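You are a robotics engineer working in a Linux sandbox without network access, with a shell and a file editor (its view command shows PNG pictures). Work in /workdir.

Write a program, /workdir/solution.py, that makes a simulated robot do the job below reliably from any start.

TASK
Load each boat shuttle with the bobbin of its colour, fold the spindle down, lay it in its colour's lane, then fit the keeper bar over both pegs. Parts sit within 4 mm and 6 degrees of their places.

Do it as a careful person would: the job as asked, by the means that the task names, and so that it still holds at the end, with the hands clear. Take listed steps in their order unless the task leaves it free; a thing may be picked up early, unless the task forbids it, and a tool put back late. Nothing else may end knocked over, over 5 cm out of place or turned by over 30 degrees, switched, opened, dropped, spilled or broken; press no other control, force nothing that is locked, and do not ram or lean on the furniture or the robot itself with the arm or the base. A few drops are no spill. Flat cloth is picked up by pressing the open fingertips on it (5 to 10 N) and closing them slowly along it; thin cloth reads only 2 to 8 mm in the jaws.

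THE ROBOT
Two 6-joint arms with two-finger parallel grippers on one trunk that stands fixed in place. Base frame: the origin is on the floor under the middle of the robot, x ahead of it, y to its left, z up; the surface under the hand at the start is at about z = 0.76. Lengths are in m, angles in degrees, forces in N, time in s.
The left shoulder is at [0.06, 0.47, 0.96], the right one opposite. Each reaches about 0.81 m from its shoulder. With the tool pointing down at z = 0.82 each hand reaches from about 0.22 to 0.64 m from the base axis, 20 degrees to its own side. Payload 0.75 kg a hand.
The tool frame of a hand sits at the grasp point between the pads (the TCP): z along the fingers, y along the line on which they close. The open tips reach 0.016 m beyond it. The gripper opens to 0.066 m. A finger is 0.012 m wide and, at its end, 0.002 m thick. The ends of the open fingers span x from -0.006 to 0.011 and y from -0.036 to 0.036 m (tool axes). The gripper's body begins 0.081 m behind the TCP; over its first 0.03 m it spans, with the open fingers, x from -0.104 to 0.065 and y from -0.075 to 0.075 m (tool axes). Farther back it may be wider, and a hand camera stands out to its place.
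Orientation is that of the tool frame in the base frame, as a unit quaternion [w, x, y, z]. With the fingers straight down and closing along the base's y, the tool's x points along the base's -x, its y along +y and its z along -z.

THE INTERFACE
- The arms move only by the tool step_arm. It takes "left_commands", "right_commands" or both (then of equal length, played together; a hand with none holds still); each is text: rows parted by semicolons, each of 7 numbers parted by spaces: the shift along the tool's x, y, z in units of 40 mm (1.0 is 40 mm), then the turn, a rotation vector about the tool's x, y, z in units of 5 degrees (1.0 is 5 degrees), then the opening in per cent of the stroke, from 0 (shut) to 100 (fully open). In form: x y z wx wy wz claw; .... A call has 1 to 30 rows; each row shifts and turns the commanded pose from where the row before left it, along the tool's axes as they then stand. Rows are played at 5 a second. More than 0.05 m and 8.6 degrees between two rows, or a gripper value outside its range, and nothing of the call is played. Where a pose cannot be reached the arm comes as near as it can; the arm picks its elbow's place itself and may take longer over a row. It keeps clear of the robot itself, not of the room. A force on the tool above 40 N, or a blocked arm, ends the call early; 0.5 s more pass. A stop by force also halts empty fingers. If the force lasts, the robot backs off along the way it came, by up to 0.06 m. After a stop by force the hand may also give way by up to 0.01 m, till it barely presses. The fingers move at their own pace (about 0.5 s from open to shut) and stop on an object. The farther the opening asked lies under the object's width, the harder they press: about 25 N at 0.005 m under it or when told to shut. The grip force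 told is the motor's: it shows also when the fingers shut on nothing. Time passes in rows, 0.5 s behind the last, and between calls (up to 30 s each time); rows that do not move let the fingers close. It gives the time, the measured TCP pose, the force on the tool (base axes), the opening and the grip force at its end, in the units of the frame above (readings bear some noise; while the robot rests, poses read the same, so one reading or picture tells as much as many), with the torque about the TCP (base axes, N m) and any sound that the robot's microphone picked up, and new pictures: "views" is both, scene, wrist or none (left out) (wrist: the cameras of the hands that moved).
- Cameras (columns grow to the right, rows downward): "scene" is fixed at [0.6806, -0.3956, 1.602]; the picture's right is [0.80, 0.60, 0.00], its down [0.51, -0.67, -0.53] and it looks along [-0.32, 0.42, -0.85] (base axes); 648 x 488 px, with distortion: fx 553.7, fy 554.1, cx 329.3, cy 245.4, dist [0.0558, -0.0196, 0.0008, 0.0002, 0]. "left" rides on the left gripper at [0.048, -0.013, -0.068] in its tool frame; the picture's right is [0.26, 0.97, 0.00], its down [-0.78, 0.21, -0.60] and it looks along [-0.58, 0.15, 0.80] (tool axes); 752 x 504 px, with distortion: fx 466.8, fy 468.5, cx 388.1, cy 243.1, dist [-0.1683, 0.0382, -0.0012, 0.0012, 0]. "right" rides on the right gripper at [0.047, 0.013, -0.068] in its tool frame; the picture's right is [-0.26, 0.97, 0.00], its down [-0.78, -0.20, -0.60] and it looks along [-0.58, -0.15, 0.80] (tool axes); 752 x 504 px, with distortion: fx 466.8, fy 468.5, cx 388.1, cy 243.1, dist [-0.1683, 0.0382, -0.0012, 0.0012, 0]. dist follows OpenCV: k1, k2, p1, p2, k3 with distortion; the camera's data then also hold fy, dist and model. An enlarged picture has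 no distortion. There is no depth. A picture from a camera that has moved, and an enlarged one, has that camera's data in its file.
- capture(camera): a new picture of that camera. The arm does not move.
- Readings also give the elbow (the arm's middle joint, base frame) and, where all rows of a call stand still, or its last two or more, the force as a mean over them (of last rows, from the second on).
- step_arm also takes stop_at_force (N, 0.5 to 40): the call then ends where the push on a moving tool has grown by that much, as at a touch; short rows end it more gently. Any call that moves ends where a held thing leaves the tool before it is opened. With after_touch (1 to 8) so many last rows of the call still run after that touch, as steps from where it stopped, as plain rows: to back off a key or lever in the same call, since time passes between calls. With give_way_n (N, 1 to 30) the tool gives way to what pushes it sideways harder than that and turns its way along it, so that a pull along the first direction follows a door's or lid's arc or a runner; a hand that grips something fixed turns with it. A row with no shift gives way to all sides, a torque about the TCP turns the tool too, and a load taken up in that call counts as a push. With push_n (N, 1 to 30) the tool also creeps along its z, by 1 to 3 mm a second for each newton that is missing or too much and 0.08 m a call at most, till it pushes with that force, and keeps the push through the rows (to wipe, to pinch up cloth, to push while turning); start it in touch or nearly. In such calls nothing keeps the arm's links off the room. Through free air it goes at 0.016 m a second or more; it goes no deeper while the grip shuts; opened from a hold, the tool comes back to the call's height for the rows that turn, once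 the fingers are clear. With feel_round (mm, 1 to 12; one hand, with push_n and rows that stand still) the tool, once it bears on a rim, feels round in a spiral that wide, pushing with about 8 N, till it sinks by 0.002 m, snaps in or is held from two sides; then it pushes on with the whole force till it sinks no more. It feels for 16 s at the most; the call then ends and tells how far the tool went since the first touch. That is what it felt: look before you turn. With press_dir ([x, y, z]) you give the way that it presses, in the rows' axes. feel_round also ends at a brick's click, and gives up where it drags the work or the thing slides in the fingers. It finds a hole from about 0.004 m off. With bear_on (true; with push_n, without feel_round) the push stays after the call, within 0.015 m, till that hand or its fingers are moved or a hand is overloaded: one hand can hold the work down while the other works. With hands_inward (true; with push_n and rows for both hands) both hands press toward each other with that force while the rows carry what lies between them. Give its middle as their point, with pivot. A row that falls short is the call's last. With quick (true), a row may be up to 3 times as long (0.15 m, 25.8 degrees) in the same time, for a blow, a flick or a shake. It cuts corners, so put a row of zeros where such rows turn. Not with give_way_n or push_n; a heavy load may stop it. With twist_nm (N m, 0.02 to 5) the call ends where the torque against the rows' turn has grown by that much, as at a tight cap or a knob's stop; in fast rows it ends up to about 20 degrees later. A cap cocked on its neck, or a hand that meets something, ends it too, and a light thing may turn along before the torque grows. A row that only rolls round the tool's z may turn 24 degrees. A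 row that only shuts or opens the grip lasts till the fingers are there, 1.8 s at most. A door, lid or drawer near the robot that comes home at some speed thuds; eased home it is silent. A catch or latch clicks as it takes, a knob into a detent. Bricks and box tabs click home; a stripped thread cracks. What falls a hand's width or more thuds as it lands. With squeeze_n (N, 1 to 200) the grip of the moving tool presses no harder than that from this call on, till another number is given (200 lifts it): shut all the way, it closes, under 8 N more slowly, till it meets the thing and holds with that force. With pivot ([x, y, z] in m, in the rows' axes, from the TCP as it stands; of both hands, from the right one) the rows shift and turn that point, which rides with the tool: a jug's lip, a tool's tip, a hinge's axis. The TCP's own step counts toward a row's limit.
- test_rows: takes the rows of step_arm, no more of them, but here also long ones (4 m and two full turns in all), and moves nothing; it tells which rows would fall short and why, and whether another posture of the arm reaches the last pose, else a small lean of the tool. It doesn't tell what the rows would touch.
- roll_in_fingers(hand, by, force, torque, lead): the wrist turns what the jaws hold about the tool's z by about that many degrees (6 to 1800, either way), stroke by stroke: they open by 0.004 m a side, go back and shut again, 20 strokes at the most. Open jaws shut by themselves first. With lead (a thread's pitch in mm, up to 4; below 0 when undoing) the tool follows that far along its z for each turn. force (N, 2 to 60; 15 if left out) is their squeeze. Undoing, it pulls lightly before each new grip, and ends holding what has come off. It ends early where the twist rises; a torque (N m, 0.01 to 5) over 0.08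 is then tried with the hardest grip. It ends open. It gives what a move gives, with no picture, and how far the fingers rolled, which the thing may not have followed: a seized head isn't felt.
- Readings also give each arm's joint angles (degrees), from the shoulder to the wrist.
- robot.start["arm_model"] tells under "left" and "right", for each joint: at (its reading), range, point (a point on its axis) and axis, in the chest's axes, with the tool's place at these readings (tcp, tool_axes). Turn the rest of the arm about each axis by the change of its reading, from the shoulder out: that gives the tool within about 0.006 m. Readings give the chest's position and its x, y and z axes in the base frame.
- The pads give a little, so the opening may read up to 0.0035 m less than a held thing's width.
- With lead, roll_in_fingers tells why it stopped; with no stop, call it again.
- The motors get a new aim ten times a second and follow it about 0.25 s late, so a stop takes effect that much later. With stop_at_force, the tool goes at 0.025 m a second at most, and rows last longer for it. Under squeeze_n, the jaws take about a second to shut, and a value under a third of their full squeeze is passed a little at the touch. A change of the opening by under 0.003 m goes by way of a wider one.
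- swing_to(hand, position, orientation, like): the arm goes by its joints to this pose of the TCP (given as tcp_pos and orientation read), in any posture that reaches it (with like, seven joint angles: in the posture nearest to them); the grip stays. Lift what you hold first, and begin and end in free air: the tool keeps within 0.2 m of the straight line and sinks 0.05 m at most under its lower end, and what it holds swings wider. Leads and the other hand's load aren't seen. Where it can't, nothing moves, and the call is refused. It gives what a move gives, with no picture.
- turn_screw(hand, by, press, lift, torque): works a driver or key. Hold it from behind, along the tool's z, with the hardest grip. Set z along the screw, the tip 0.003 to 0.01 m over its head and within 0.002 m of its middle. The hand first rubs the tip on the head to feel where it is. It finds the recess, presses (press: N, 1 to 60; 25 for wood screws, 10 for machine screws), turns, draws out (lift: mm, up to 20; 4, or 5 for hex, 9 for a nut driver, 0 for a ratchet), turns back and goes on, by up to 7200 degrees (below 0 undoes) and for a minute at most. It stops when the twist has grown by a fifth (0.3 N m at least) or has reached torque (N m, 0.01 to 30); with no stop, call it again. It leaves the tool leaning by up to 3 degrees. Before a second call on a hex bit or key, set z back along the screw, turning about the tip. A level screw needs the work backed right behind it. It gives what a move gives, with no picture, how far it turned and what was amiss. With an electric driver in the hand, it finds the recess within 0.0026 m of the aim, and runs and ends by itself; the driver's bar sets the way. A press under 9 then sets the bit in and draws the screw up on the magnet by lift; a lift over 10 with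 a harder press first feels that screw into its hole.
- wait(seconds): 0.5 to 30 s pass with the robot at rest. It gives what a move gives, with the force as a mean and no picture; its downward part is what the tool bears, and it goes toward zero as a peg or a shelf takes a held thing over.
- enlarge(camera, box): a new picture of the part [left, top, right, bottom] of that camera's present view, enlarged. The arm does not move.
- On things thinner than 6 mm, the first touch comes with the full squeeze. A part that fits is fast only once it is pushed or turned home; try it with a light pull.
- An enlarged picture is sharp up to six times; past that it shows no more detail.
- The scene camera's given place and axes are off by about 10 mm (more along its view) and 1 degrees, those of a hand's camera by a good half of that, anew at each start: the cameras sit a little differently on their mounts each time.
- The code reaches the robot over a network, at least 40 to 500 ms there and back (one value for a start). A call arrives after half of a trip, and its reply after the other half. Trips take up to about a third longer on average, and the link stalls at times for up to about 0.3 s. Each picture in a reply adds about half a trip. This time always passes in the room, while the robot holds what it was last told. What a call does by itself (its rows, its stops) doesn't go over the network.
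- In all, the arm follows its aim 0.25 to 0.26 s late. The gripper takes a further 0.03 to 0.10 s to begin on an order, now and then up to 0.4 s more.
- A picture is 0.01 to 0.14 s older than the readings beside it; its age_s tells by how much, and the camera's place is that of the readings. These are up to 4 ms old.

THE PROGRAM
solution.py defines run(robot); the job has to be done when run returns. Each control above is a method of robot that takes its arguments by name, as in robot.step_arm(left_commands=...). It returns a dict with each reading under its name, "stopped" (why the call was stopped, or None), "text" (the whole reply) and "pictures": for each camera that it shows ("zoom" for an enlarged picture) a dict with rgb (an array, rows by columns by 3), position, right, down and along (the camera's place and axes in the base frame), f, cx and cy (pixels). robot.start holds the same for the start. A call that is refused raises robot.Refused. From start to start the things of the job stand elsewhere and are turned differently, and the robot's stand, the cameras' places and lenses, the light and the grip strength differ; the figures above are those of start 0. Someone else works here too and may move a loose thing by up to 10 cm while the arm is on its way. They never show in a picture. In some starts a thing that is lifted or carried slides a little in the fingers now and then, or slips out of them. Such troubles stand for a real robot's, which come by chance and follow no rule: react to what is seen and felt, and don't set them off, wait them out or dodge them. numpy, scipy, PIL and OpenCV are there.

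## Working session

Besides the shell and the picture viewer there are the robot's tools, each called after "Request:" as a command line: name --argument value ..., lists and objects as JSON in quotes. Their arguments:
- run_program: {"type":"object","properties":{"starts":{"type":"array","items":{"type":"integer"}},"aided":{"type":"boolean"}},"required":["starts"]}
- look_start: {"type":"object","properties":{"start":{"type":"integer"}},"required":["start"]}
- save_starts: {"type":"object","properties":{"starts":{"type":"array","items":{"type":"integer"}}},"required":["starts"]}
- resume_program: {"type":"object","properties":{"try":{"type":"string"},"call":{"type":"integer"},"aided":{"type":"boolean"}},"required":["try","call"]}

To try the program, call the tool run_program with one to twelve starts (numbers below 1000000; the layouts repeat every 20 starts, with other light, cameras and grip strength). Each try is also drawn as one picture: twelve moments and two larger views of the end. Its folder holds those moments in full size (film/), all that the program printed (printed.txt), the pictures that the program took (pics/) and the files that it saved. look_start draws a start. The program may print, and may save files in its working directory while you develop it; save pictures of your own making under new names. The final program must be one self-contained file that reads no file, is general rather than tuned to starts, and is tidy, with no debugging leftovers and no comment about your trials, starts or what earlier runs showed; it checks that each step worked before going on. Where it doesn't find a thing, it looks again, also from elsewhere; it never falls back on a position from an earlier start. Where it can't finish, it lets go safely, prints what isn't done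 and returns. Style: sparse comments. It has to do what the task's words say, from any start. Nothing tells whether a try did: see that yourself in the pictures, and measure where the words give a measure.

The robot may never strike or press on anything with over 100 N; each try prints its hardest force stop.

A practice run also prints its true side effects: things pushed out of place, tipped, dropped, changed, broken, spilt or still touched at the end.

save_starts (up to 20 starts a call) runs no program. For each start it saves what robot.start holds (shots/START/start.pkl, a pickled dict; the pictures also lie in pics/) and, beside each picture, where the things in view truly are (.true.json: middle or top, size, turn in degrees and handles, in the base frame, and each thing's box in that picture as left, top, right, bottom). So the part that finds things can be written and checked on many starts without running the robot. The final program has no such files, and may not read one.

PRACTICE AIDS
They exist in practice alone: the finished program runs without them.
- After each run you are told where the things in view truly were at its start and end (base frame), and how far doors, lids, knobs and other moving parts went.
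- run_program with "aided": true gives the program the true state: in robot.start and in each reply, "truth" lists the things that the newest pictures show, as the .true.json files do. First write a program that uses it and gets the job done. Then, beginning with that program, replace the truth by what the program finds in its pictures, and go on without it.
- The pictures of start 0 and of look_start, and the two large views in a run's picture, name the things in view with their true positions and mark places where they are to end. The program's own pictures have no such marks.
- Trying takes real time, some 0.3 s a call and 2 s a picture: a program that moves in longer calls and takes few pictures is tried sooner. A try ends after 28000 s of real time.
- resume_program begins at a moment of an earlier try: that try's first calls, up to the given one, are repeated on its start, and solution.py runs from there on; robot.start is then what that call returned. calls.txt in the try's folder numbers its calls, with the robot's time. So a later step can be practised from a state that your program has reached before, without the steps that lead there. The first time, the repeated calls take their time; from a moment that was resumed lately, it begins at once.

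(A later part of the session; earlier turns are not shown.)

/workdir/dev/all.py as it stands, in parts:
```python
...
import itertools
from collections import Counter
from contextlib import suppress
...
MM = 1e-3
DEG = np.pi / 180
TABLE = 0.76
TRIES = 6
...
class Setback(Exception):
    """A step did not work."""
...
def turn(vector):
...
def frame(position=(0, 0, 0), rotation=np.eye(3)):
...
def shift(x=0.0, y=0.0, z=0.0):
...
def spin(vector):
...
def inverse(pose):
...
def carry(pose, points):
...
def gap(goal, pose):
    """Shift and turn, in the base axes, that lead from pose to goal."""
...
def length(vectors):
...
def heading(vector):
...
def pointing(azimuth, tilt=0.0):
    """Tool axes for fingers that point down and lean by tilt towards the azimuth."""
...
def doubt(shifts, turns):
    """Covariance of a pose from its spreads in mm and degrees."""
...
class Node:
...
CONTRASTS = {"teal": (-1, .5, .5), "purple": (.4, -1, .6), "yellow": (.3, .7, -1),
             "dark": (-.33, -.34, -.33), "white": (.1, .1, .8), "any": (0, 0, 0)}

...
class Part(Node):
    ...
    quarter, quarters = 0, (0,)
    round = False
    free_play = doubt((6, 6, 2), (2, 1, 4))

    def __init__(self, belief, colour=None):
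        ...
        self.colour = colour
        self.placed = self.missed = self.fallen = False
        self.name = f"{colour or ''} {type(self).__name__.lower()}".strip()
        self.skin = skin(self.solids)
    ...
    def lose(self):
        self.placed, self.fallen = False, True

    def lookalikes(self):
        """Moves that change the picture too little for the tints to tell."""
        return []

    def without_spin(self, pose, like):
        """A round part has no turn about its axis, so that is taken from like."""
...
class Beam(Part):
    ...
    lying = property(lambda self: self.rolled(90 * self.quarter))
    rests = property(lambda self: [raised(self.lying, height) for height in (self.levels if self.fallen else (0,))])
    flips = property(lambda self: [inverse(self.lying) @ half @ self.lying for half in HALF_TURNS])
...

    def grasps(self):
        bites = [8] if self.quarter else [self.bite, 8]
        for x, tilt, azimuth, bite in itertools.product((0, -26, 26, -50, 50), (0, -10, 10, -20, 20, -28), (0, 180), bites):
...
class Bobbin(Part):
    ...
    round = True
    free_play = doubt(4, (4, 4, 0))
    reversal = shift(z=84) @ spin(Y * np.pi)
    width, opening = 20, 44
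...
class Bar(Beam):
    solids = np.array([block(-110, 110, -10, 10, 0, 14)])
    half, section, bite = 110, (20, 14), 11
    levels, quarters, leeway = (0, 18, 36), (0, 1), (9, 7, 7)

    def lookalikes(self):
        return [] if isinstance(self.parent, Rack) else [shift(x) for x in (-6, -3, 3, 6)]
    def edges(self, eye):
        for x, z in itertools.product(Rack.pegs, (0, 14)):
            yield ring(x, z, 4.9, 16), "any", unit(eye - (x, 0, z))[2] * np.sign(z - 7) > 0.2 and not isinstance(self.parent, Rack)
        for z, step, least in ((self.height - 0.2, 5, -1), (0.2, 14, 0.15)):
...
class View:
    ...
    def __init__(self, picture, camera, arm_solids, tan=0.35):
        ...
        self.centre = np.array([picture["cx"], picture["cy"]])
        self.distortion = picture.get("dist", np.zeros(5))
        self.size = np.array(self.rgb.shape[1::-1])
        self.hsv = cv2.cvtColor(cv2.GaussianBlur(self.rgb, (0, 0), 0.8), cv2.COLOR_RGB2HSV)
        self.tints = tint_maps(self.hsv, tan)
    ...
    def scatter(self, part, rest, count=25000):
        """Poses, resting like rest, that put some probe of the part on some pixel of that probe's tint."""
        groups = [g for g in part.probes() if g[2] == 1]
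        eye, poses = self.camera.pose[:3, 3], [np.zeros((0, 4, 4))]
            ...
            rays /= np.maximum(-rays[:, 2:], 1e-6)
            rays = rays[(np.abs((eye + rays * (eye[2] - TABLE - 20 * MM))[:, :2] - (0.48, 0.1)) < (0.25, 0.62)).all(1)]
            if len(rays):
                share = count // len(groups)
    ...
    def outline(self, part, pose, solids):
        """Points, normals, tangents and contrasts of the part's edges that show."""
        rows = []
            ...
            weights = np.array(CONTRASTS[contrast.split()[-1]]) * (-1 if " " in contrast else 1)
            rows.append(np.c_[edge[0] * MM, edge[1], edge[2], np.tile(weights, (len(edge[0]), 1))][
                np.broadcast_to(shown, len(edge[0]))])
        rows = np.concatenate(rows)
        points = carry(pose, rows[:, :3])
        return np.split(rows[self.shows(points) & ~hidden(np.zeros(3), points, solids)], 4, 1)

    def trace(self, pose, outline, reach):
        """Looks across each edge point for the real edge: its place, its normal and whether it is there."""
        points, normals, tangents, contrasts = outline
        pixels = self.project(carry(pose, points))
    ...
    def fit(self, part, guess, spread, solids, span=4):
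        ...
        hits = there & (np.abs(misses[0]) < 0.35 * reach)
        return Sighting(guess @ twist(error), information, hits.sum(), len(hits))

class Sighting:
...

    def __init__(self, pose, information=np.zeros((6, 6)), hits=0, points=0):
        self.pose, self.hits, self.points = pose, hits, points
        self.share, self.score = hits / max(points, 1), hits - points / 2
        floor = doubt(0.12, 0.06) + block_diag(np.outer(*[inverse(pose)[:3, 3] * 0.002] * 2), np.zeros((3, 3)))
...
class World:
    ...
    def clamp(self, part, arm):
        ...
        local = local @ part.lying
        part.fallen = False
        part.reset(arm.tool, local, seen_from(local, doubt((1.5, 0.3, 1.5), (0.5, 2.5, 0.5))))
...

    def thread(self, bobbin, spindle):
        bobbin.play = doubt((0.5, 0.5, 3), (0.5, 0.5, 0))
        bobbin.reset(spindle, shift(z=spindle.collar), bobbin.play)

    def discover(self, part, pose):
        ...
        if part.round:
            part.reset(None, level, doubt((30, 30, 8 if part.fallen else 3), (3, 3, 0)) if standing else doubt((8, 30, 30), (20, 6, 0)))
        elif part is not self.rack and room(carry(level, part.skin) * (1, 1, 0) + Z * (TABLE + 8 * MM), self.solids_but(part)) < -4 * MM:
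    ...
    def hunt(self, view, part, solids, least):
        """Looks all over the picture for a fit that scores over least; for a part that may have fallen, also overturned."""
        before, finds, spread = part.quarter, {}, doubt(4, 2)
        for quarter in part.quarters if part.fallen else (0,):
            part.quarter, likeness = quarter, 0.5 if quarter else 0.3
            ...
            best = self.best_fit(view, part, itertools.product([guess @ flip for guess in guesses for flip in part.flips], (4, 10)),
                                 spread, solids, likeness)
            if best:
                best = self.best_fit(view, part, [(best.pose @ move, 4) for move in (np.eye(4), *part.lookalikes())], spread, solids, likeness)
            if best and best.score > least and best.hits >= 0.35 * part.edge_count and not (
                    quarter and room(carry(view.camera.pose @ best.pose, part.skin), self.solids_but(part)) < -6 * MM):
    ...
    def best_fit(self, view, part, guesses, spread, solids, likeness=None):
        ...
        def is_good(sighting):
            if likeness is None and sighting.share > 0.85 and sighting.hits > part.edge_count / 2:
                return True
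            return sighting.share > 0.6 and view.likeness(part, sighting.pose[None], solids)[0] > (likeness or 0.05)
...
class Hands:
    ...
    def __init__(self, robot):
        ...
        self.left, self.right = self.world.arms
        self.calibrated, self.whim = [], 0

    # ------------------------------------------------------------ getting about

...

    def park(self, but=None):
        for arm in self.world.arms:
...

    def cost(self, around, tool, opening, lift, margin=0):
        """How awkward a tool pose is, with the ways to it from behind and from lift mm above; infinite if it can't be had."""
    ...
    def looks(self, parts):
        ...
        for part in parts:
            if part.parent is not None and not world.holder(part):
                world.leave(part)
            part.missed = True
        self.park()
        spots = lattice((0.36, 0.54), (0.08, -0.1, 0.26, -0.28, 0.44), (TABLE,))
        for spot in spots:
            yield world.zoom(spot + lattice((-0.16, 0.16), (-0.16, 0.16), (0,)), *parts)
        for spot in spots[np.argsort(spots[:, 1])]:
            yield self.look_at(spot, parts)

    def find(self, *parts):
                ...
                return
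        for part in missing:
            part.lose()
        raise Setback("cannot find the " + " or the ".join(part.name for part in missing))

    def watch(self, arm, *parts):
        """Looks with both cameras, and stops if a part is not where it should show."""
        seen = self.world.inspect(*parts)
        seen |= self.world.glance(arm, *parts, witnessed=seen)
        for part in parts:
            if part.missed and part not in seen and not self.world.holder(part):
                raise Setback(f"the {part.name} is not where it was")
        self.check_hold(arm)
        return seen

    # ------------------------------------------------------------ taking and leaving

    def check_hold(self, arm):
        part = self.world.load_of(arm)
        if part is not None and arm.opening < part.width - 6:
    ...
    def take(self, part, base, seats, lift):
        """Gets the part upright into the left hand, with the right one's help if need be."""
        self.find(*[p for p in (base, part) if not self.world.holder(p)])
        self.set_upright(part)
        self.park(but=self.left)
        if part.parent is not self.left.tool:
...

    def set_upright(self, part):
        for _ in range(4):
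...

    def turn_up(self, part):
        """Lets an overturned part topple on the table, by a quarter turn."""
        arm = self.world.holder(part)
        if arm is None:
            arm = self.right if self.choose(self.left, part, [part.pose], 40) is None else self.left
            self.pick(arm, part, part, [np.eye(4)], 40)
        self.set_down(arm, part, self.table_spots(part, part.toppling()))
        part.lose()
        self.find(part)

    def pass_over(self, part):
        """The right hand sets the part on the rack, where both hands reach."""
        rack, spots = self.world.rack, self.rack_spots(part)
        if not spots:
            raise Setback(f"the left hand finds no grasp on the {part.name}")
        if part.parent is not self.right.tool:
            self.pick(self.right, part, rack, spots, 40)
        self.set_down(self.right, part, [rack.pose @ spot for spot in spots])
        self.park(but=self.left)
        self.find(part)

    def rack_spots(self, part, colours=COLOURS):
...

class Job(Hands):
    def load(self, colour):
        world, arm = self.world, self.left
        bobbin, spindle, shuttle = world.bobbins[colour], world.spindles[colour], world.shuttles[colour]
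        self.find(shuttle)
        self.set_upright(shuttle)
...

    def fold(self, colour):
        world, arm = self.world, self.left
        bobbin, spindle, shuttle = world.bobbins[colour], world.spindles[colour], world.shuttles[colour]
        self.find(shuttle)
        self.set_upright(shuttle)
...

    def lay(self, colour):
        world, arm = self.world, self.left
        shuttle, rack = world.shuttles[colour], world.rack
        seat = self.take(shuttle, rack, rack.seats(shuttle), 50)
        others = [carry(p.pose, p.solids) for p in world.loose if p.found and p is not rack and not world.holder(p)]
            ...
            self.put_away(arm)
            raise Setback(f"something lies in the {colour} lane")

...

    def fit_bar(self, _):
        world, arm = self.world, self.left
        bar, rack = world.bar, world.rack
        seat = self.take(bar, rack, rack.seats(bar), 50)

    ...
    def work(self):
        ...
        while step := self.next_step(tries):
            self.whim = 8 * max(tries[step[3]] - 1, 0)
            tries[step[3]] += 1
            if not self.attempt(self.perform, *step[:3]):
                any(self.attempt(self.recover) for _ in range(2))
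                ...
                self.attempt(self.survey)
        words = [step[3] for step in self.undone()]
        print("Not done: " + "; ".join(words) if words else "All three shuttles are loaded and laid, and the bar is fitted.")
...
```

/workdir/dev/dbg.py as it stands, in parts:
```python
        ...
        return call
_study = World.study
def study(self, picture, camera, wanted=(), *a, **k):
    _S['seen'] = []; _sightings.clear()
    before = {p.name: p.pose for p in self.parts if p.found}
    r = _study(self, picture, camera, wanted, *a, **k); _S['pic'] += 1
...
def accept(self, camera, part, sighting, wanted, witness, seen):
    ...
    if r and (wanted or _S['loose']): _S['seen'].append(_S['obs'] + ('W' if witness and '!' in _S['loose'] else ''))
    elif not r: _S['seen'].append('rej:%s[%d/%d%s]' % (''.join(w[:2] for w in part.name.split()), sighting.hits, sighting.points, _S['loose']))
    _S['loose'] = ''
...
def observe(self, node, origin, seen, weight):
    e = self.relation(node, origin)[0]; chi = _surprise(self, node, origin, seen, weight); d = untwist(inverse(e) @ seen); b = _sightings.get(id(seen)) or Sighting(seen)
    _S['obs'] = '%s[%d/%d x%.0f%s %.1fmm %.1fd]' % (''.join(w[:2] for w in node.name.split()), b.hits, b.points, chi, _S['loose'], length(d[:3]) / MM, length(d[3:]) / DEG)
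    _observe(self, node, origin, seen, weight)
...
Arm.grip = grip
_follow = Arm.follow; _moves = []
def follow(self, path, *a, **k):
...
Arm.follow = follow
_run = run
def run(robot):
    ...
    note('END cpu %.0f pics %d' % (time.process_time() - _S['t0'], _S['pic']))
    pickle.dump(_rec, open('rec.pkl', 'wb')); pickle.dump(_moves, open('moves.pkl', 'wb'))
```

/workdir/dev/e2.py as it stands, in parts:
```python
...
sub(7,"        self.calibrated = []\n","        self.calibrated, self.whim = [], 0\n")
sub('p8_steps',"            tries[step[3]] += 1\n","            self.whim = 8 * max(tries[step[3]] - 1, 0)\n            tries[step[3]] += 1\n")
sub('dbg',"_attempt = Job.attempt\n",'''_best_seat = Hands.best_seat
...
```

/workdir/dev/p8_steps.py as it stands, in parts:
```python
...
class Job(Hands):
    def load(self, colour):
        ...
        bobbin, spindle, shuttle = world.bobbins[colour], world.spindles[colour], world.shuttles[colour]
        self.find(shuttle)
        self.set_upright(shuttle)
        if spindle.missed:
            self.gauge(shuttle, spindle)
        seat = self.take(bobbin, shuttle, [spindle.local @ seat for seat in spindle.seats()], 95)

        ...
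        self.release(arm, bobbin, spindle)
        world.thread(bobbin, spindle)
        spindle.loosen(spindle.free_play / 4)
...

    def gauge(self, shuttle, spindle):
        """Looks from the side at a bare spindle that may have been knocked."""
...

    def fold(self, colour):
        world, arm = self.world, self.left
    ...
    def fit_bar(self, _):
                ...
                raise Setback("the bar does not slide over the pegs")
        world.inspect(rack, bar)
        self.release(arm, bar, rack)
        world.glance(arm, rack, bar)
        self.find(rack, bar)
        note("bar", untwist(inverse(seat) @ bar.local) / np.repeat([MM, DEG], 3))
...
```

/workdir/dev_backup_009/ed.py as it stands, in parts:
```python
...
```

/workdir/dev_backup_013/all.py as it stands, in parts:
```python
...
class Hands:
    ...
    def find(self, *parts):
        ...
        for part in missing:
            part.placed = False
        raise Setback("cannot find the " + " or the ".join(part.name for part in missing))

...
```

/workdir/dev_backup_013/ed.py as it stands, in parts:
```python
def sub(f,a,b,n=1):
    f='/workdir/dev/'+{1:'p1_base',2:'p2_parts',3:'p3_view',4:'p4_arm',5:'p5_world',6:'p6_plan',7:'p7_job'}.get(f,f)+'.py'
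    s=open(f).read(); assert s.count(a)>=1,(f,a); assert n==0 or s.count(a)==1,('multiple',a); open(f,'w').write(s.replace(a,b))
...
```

```bash
cd /workdir; cp -r dev dev_backup_015; cd dev; cat > /tmp/e1.py <<'E'
import sys; sys.path.insert(0,'/workdir/dev')
from ed import *
# marks
sub(2,'''"white": (.1, .1, .8), "any": (0, 0, 0)}''','''"white": (.1, .1, .8), "any": (0, 0, 0), "hole": (0, 0, 0)}''')
sub(2,'''yield ring(x, z, 4.9, 16), "any",''','''yield ring(x, z, 4.9, 16), "hole",''')
sub(3,'''"""Points, normals, tangents and contrasts of the part's edges that show."""''','''"""Points, normals, tangents and contrasts of the part's edges that show, and which are of holes."""''')
sub(3,'''np.tile(weights, (len(edge[0]), 1))][
                np.broadcast_to(shown, len(edge[0]))])''','''np.tile([*weights, contrast == "hole"], (len(edge[0]), 1))][
                np.broadcast_to(shown, len(edge[0]))])''')
sub(3,'''solids)], 4, 1)''','''solids)], (3, 6, 9, 12), 1)''')
sub(3,'points, normals, tangents, contrasts = outline','points, normals, tangents, contrasts, _ = outline')
sub(3,'information, hits.sum(), len(hits))','information, hits.sum(), len(hits), hits[outline[4][:, 0] > 0])')
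sub(3,'''hits=0, points=0):
        self.pose, self.hits, self.points = pose, hits, points
''','''hits=0, points=0, holes=()):
        self.pose, self.hits = pose, hits
        self.holed = sum(holes) >= max(10, 0.6 * len(holes))
''')
sub('dbg','b.hits, b.points','b.hits, round(b.hits / max(b.share, 1e-9))')
sub('dbg','sighting.hits, sighting.points','sighting.hits, round(sighting.hits / max(sighting.share, 1e-9))')
# losses
sub(2,'''        self.placed = self.missed = self.fallen = False
''','''        self.placed, self.missed, self.losses = False, False, 0
''')
sub(2,'''        self.placed, self.fallen = False, True
''','''        self.placed, self.losses = False, self.losses + 1
''')
sub(2,'if self.fallen else','if self.losses else')
sub(2,'''    round = False
''','''    round = holed = False
''')
sub(2,'''    half, section, bite = 110, (20, 14), 11
''','''    half, section, bite, holed = 110, (20, 14), 11, True
''')
sub(5,'part.fallen = False','part.losses = 0')
sub(5,'8 if part.fallen else 3','8 if part.losses else 3')
sub(5,'''for a part that may have fallen, also overturned."""''','''close views also for a lost part that is overturned."""''')
sub(5,'part.quarters if part.fallen else (0,)','part.quarters if part.losses and view.is_close else (0,)')
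sub(5,'''                                 spread, solids, likeness)
            if best:''','''                                 spread, solids, likeness)
            if best:''')
sub(5,'''best.hits >= 0.35 * part.edge_count and not (''','''best.hits >= 0.35 * part.edge_count and best.holed == part.holed and not (''')
sub(3,'''        self.distortion = picture.get("dist", np.zeros(5))
''','''        self.distortion = picture.get("dist", np.zeros(5))
        self.is_close = camera.parent is not None or not np.any(self.distortion)
''')
sub(3,'''that put some probe of the part on some pixel of that probe's tint."""''','''that put some probe of the part on some pixel of that probe's tint.
        A lost part is sought round the place where it was lost, more widely each time."""''')
sub(3,'''            rays = rays[(np.abs((eye + rays * (eye[2] - TABLE - 20 * MM))[:, :2] - (0.48, 0.1)) < (0.25, 0.62)).all(1)]
''','''            spots = (eye + rays * (eye[2] - TABLE - 20 * MM))[:, :2]
            rays = rays[(np.abs(spots - (0.48, 0.1)) < (0.25, 0.62)).all(1) & (length(spots - part.pose[:2, 3]) < (0.45 * part.losses or 2))]
''')
# held parts need no tint
sub(5,'''            if likeness is None and sighting.share > 0.85 and sighting.hits > part.edge_count / 2:
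                return True''','''            if likeness is None and sighting.share > 0.85 and (sighting.hits > part.edge_count / 2 or self.holder(part)):
                return True''')
# seats
sub(5,'''    def thread(self, bobbin, spindle):
        bobbin.play = doubt((0.5, 0.5, 3), (0.5, 0.5, 0))
        bobbin.reset(spindle, shift(z=spindle.collar), bobbin.play)
''','''    def thread(self, part, base, seat):
        """The part has slid home over the rods of base."""
        part.play = part.threaded_play
        part.reset(base, seat, part.play)
''')
sub(2,'''    free_play = doubt(4, (4, 4, 0))
''','''    free_play, threaded_play = doubt(4, (4, 4, 0)), doubt((0.5, 0.5, 3), (0.5, 0.5, 0))
''')
sub(2,'''    levels, quarters, leeway = (0, 18, 36), (0, 1), (9, 7, 7)
''','''    levels, quarters, leeway = (0, 18, 36), (0, 1), (9, 7, 7)
    threaded_play = doubt(0.8, (1.5, 0.4, 0.4))
''')
sub('p8_steps','world.thread(bobbin, spindle)','world.thread(bobbin, spindle, shift(z=spindle.collar))')
sub('p8_steps','''        world.inspect(rack, bar)
        self.release(arm, bar, rack)
''','''        self.release(arm, bar, rack)
        world.thread(bar, rack, seat)
''')
sub(2,'''    def grasps(self):
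        """Near either end''','''    def lookalikes(self):
        return [inverse(self.local) @ move @ self.local for move in self.parent.lookalikes()[::4]] if isinstance(self.parent, Spindle) else []

    def grasps(self):
        """Near either end''')
# berths
sub(7,'''        self.calibrated, self.whim = [], 0
''','''        self.calibrated, self.whim = [], 0
        self.berths = {arm: self.berth(arm) for arm in self.world.arms}
''')
between(7,'    def park(self, but=None):','    def cost(','''    def berth(self, arm):
        """The resting pose that hides least of the table from the scene camera."""
        shoulder = arm.linkage.pivots[1]
        field = lattice(np.linspace(0.28, 0.56, 8), np.linspace(-0.32, 0.5, 22), (TABLE,))
        spots = [frame((*shoulder[:2], TABLE)) @ spin(-Z * inwards * DEG * np.sign(shoulder[1])) @ shift(reach, 0, height) @ pointing(0)
                 for reach, inwards, height in ((220, 0, 280), (150, 0, 380), (220, 45, 380))]
        return min(spots, key=lambda spot: hidden(self.world.scene_camera.pose[:3, 3], field, arm.solids(arm.posture(spot))).sum())

    def park(self, but=None):
        for arm, berth in self.berths.items():
            if arm is not but and length(gap(berth, arm.tool.pose)[:3]) > 40 * MM:
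                self.travel(arm, berth)

''')
sub(7,'''            if part.parent is not None and not world.holder(part):
                world.leave(part)
            part.missed = True
        self.park()
        spots = lattice((0.36, 0.54), (0.08, -0.1, 0.26, -0.28, 0.44), (TABLE,))
        for spot in spots:
            yield world.zoom(spot + lattice((-0.16, 0.16), (-0.16, 0.16), (0,)), *parts)
        for spot in spots[np.argsort(spots[:, 1])]:
            yield self.look_at(spot, parts)
''','''            if part.parent is None or part.missed and not world.holder(part):
                world.leave(part)
                part.missed = True
        self.park()
        spots = sorted(lattice((0.36, 0.54), np.arange(-0.28, 0.5, 0.18), (TABLE,)), key=lambda spot: length(spot - parts[0].pose[:3, 3]))
        for spot in spots:
            yield world.zoom(spot + lattice((-0.16, 0.16), (-0.16, 0.16), (0,)), *parts)
        for spot in spots:
            yield self.look_at(spot, parts)
''')
sub(7,'''        for part in missing:
            part.lose()
        raise Setback("cannot find the " + " or the ".join(part.name for part in missing))
''','''        for part in missing:
            if part.parent is None:
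                part.lose()
        raise Setback("cannot find the " + " or the ".join(part.name for part in missing))

    def find_upright(self, *parts):
        self.find(*parts)
        for part in parts:
            if part.quarter:
                raise Setback(f"the {part.name} lies overturned")

    def look_across(self, part, point, *wanted):
        """Looks at the long side of the part till the last thing wanted shows."""
        arm = self.left
        across = (heading(part.pose[:3, 0]) - heading(point - arm.linkage.pivots[1])) / DEG % 180
        any(self.aim_camera(arm, point, swing, 25) and wanted[-1] in self.world.glance(arm, *wanted)
            for swing in (across - 90, across + 90 - 360 * (across > 90)))
''')
sub(7,'''        self.find(*[p for p in (base, part) if not self.world.holder(p)])
        self.set_upright(part)
''','''        self.find_upright(*[p for p in (base, part) if not self.world.holder(p)])
''')
between(7,'    def set_upright(self, part):','    def pass_over(','''    def turn_up(self, part):
        """Lets an overturned part topple on the table, by a quarter turn."""
        world = self.world
        if not world.holder(part):
            if part.quarter == 1 and part is not world.bar:
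                part.lose()
                self.look_across(part, part.pose[:3, 3], part)
            self.find(part)
            if not part.quarter:
                return
            spots = sorted(self.table_spots(part, part.toppling()), key=lambda spot: length(spot[:3, 3] - self.left.linkage.pivots[1]))
            if not spots:
                raise Setback(f"there is no room to turn the {part.name} up")
            spots = spots[::len(spots) // 30 + 1]
            arm = self.right if self.choose(self.left, part, spots, 40) is None else self.left
            self.pick(arm, part, world.rack, inverse(world.rack.pose) @ spots, 40)
        self.set_down(world.holder(part), part, self.table_spots(part, part.toppling()))
        part.lose()
        self.find(part)

''')
sub('p8_steps','''        self.find(shuttle)
        self.set_upright(shuttle)
        if spindle.missed:
            self.gauge(shuttle, spindle)
''','''        self.find_upright(shuttle)
        if spindle.missed:
            self.look_across(shuttle, carry(shuttle.pose, np.array([-35, 0, 55]) * MM), shuttle, spindle)
            note("gauged", spindle.angle)
''')
between('p8_steps','    def gauge(','    def fold(','')
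sub('p8_steps','''        self.find(shuttle)
        self.set_upright(shuttle)
''','''        self.find_upright(shuttle)
''')
E
python3 /tmp/e1.py; sed -n '/def undone/,/def attempt/p' p8_steps.py
```

```text
    def undone(self):
        """The next step for each colour, and for the bar; as (step, colour, part that it moves, words)."""
        world, steps = self.world, []
        for colour in COLOURS:
            bobbin, spindle, shuttle = world.bobbins[colour], world.spindles[colour], world.shuttles[colour]
            if bobbin.parent is not spindle:
                steps.append((self.load, colour, bobbin, f"load the {shuttle.name}"))
            elif spindle.angle < 86.5:
                steps.append((self.fold, colour, spindle, f"fold the {spindle.name} down"))
            elif not world.is_seated(shuttle):
                steps.append((self.lay, colour, shuttle, f"lay the {shuttle.name} in its lane"))
        if not world.is_seated(world.bar):
            steps.append((self.fit_bar, None, world.bar, "fit the keeper bar"))
        return steps

    def next_step(self, tries):
        """What is in a hand comes first and the bar last; a step that keeps failing waits for the others.
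        Things are taken in an order in which none is carried over the others."""
        def rank(step):
            action, _, part, words = step
            towards = self.world.rack.pose[:3, 3] if action == self.lay else self.left.linkage.pivots[1]
            return (not self.world.holder(part), tries[words] // 2, (self.fold, self.load, self.lay, self.fit_bar).index(action),
                    length(part.pose[:3, 3] - towards))

        steps = self.undone()
        if not steps or steps[-1][0] != self.fit_bar:
            return None
        return min([step for step in steps[:-1] or steps if tries[step[3]] < TRIES], key=rank, default=None)

    def perform(self, action, colour, part):
        for arm in self.world.arms:
            if self.world.load_of(arm) not in (None, part):
                self.put_away(arm)
        action(colour)

    def attempt(self, action, *arguments):
```

```bash
cd /workdir/dev; cat > /tmp/e2.py <<'E'
import sys; sys.path.insert(0,'/workdir/dev')
from ed import *
sub(7,'''        across = (heading(part.pose[:3, 0]) - heading(point - arm.linkage.pivots[1])) / DEG % 180
        any(self.aim_camera(arm, point, swing, 25) and wanted[-1] in self.world.glance(arm, *wanted)
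            for swing in (across - 90, across + 90 - 360 * (across > 90)))
''','''        across = ((heading(part.pose[:3, 0]) - heading(point - arm.linkage.pivots[1])) / DEG + 90) % 180
        for swing in sorted((across, across - 180), key=abs):
            if self.aim_camera(arm, point, swing, 25) and wanted[-1] in self.world.glance(arm, *wanted):
                return
''')
sub(7,'''                part.lose()
                self.look_across(''','''                part.placed = False
                self.look_across(''')
sub(5,'part.quarters if part.losses and view.is_close','part.quarters if (part.losses or before) and view.is_close')
f='p8_steps'
sub(f,'''    def load(self, colour):
        world, arm = self.world, self.left
        bobbin, spindle, shuttle = world.bobbins[colour], world.spindles[colour], world.shuttles[colour]
''','''    def load(self, bobbin):
        world, arm = self.world, self.left
        spindle, shuttle = world.spindles[bobbin.colour], world.shuttles[bobbin.colour]
''')
sub(f,'''    def fold(self, colour):
        world, arm = self.world, self.left
        bobbin, spindle, shuttle = world.bobbins[colour], world.spindles[colour], world.shuttles[colour]
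''','''    def fold(self, spindle):
        world, arm = self.world, self.left
        bobbin, shuttle = world.bobbins[spindle.colour], world.shuttles[spindle.colour]
''')
sub(f,'''    def lay(self, colour):
        world, arm = self.world, self.left
        shuttle, rack = world.shuttles[colour], world.rack
''','''    def lay(self, shuttle):
        world, arm, rack = self.world, self.left, self.world.rack
''')
sub(f,'in the {colour} lane','in the {shuttle.colour} lane')
sub(f,'''    def fit_bar(self, _):
        world, arm = self.world, self.left
        bar, rack = world.bar, world.rack
''','''    def fit_bar(self, bar):
        world, arm, rack = self.world, self.left, self.world.rack
''')
between(f,'    def undone(self):','    def attempt(','''    def undone(self):
        """The next step for each colour, and for the bar."""
        world, steps = self.world, []
        for colour in COLOURS:
            bobbin, spindle, shuttle = world.bobbins[colour], world.spindles[colour], world.shuttles[colour]
            if shuttle.quarter:
                steps.append(Step(self.turn_up, shuttle, f"turn the {shuttle.name} upright"))
            elif bobbin.parent is not spindle:
                steps.append(Step(self.load, bobbin, f"load the {shuttle.name}"))
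            elif spindle.angle < 86.5:
                steps.append(Step(self.fold, spindle, f"fold the {spindle.name} down"))
            elif not world.is_seated(shuttle):
                steps.append(Step(self.lay, shuttle, f"lay the {shuttle.name} in its lane"))
        if world.bar.quarter:
            steps.append(Step(self.turn_up, world.bar, "turn the keeper bar upright"))
        elif not world.is_seated(world.bar):
            steps.append(Step(self.fit_bar, world.bar, "fit the keeper bar"))
        return steps

    def next_step(self, tries):
        """What is in a hand comes first and the bar last; a step that keeps failing waits for the others.
        Things are taken in an order in which none is carried over the others."""
        def rank(step):
            towards = self.world.rack.pose[:3, 3] if step.action == self.lay else self.left.linkage.pivots[1]
            return (not self.world.holder(step.part), tries[step] // 2,
                    (self.turn_up, self.fold, self.load, self.lay, self.fit_bar).index(step.action),
                    length(step.part.pose[:3, 3] - towards))

        steps = self.undone()
        if not steps or steps[-1].part is not self.world.bar:
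            return None
        return min([step for step in steps[:-1] or steps if tries[step] < TRIES], key=rank, default=None)

    def perform(self, step):
        for arm in self.world.arms:
            if self.world.load_of(arm) not in (None, step.part):
                self.put_away(arm)
        step.action(step.part)

''')
sub(f,'''            self.whim = 8 * max(tries[step[3]] - 1, 0)
            tries[step[3]] += 1
            if not self.attempt(self.perform, *step[:3]):''','''            self.whim = 8 * max(tries[step] - 1, 0)
            tries[step] += 1
            if not self.attempt(self.perform, step):''')
sub(f,'words = [step[3] for','words = [step.words for')
sub(f,'''class Job(Hands):''','''Step = namedtuple("Step", "action part words")


class Job(Hands):''')
sub(1,'from collections import Counter','from collections import Counter, namedtuple')
# snapshots
sub('dbg','''    _S['seen'] = []; _sightings.clear()
''','''    _S['seen'] = []; _sightings.clear(); _snap(self, wanted, *a)
''')
sub('dbg','''_study = World.study
''','''_snaps = {}
def _snap(w, wanted=(), witnessed=()):
    nodes = w.belief.nodes; keys = ('local', 'offsets', 'angles', 'placed', 'missed', 'losses', 'quarter', 'play')
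    _snaps[_S['n']] = dict(cov=w.belief.covariance.copy(), nodes=[({k: v for k, v in vars(n).items() if k in keys}, n.parent and nodes.index(n.parent)) for n in nodes],
        openings=[a.opening for a in w.arms], fixtures=list(w.fixtures), bench=list(w.bench), upset=w.upset, tans=[list(v) for v in w.tans.values()], wanted=[nodes.index(p) for p in wanted],
        witnessed={nodes.index(p): dict(vars(witnessed[p])) for p in witnessed})
_study = World.study
''')
sub('dbg','''pickle.dump(_moves, open('moves.pkl', 'wb'))''','''pickle.dump(_snaps, open('snaps.pkl', 'wb'))''')
between('dbg','_follow = Arm.follow','_run = run','')
E
python3 /tmp/e2.py; cat >> lib.py <<'E'
def restore(run,n,cls=None):
    """world (or Hands) as it stood before picture n was studied; gives world, picture, camera, wanted, witnessed"""
    from replay import Replay,pictures
    R=Replay(run); h=cls(R) if cls else None; w=h.world if h else World(R); s=pickle.load(open(f'/workdir/runs/{run}/snaps.pkl','rb'))[n]; nodes=w.belief.nodes
    w.belief.covariance=s['cov'].copy()
    for node,(d,p) in zip(nodes,s['nodes']): vars(node).update(d); node.parent=None if p is None else nodes[p]
    for a,o in zip(w.arms,s['openings']): a.opening=o
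    w.fixtures,w.bench,w.upset=s['fixtures'],s['bench'],s['upset']; w.tans=dict(zip(w.tans,s['tans']))
    (k,pic),=pictures(run,n).items(); cam={'left':w.arms[0].camera,'right':w.arms[1].camera}.get(k,w.scene_camera); wit={}
    for i,d in s['witnessed'].items(): wit[nodes[i]]=Sighting(d['pose']); vars(wit[nodes[i]]).update(d)
    return h or w,pic,cam,[nodes[i] for i in s['wanted']],wit
E
cd ..; ./mk.sh; time python3 dev/t11.py
```

```text
1961 solution.py
49
010_start2 yi(1,-0,1;0.66) ti(-2,1,1;0.78)
010_start7 NO RACK
011_start3 yi(2,9,3;0.92) ti(0,7,3;0.94) pi(-1,8,3;0.97) ba(-2,8,3;0.81)
011_start9 ba[MISS]
012_start21 yl[MISS] yi(3,-7,1;0.95)
012_start24 yl(-2,-7,4;0.86)
012_start26 yl(-0,10,-4;1.00) tl(-1,8,-2;0.98) pl(-1,8,-3;1.00) ba(-3,-9,5;0.87)
012_start27 yi(4,5,3;0.96)
013_start22 yi(2,6,2;0.95) ba[MISS]
013_start30 yi(3,-1,1;0.79) ti(1,-1,1;0.79)
013_start36 yi(4,6,2;0.94)
014_start32 yi(5,7,3;0.94)
014_start37 yi(2,9,2;0.92) pi(1,8,2;0.96) ba[MISS]
014_start40 pi(-7,-1,-0;0.94) ba(-11,4,-5;0.98)
015_start42 yi(5,8,3;0.96) ti(3,6,2;0.94) pi(3,7,2;0.96) ba(2,4,2;0.78)
015_start43 NO RACK
015_start57 ba[MISS]
real	3m36.579s
user	6m5.252s
sys	0m15.447s
```

```bash
cd /workdir; ./mk.sh dev/stress.py
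```

```text
1980 solution.py
```

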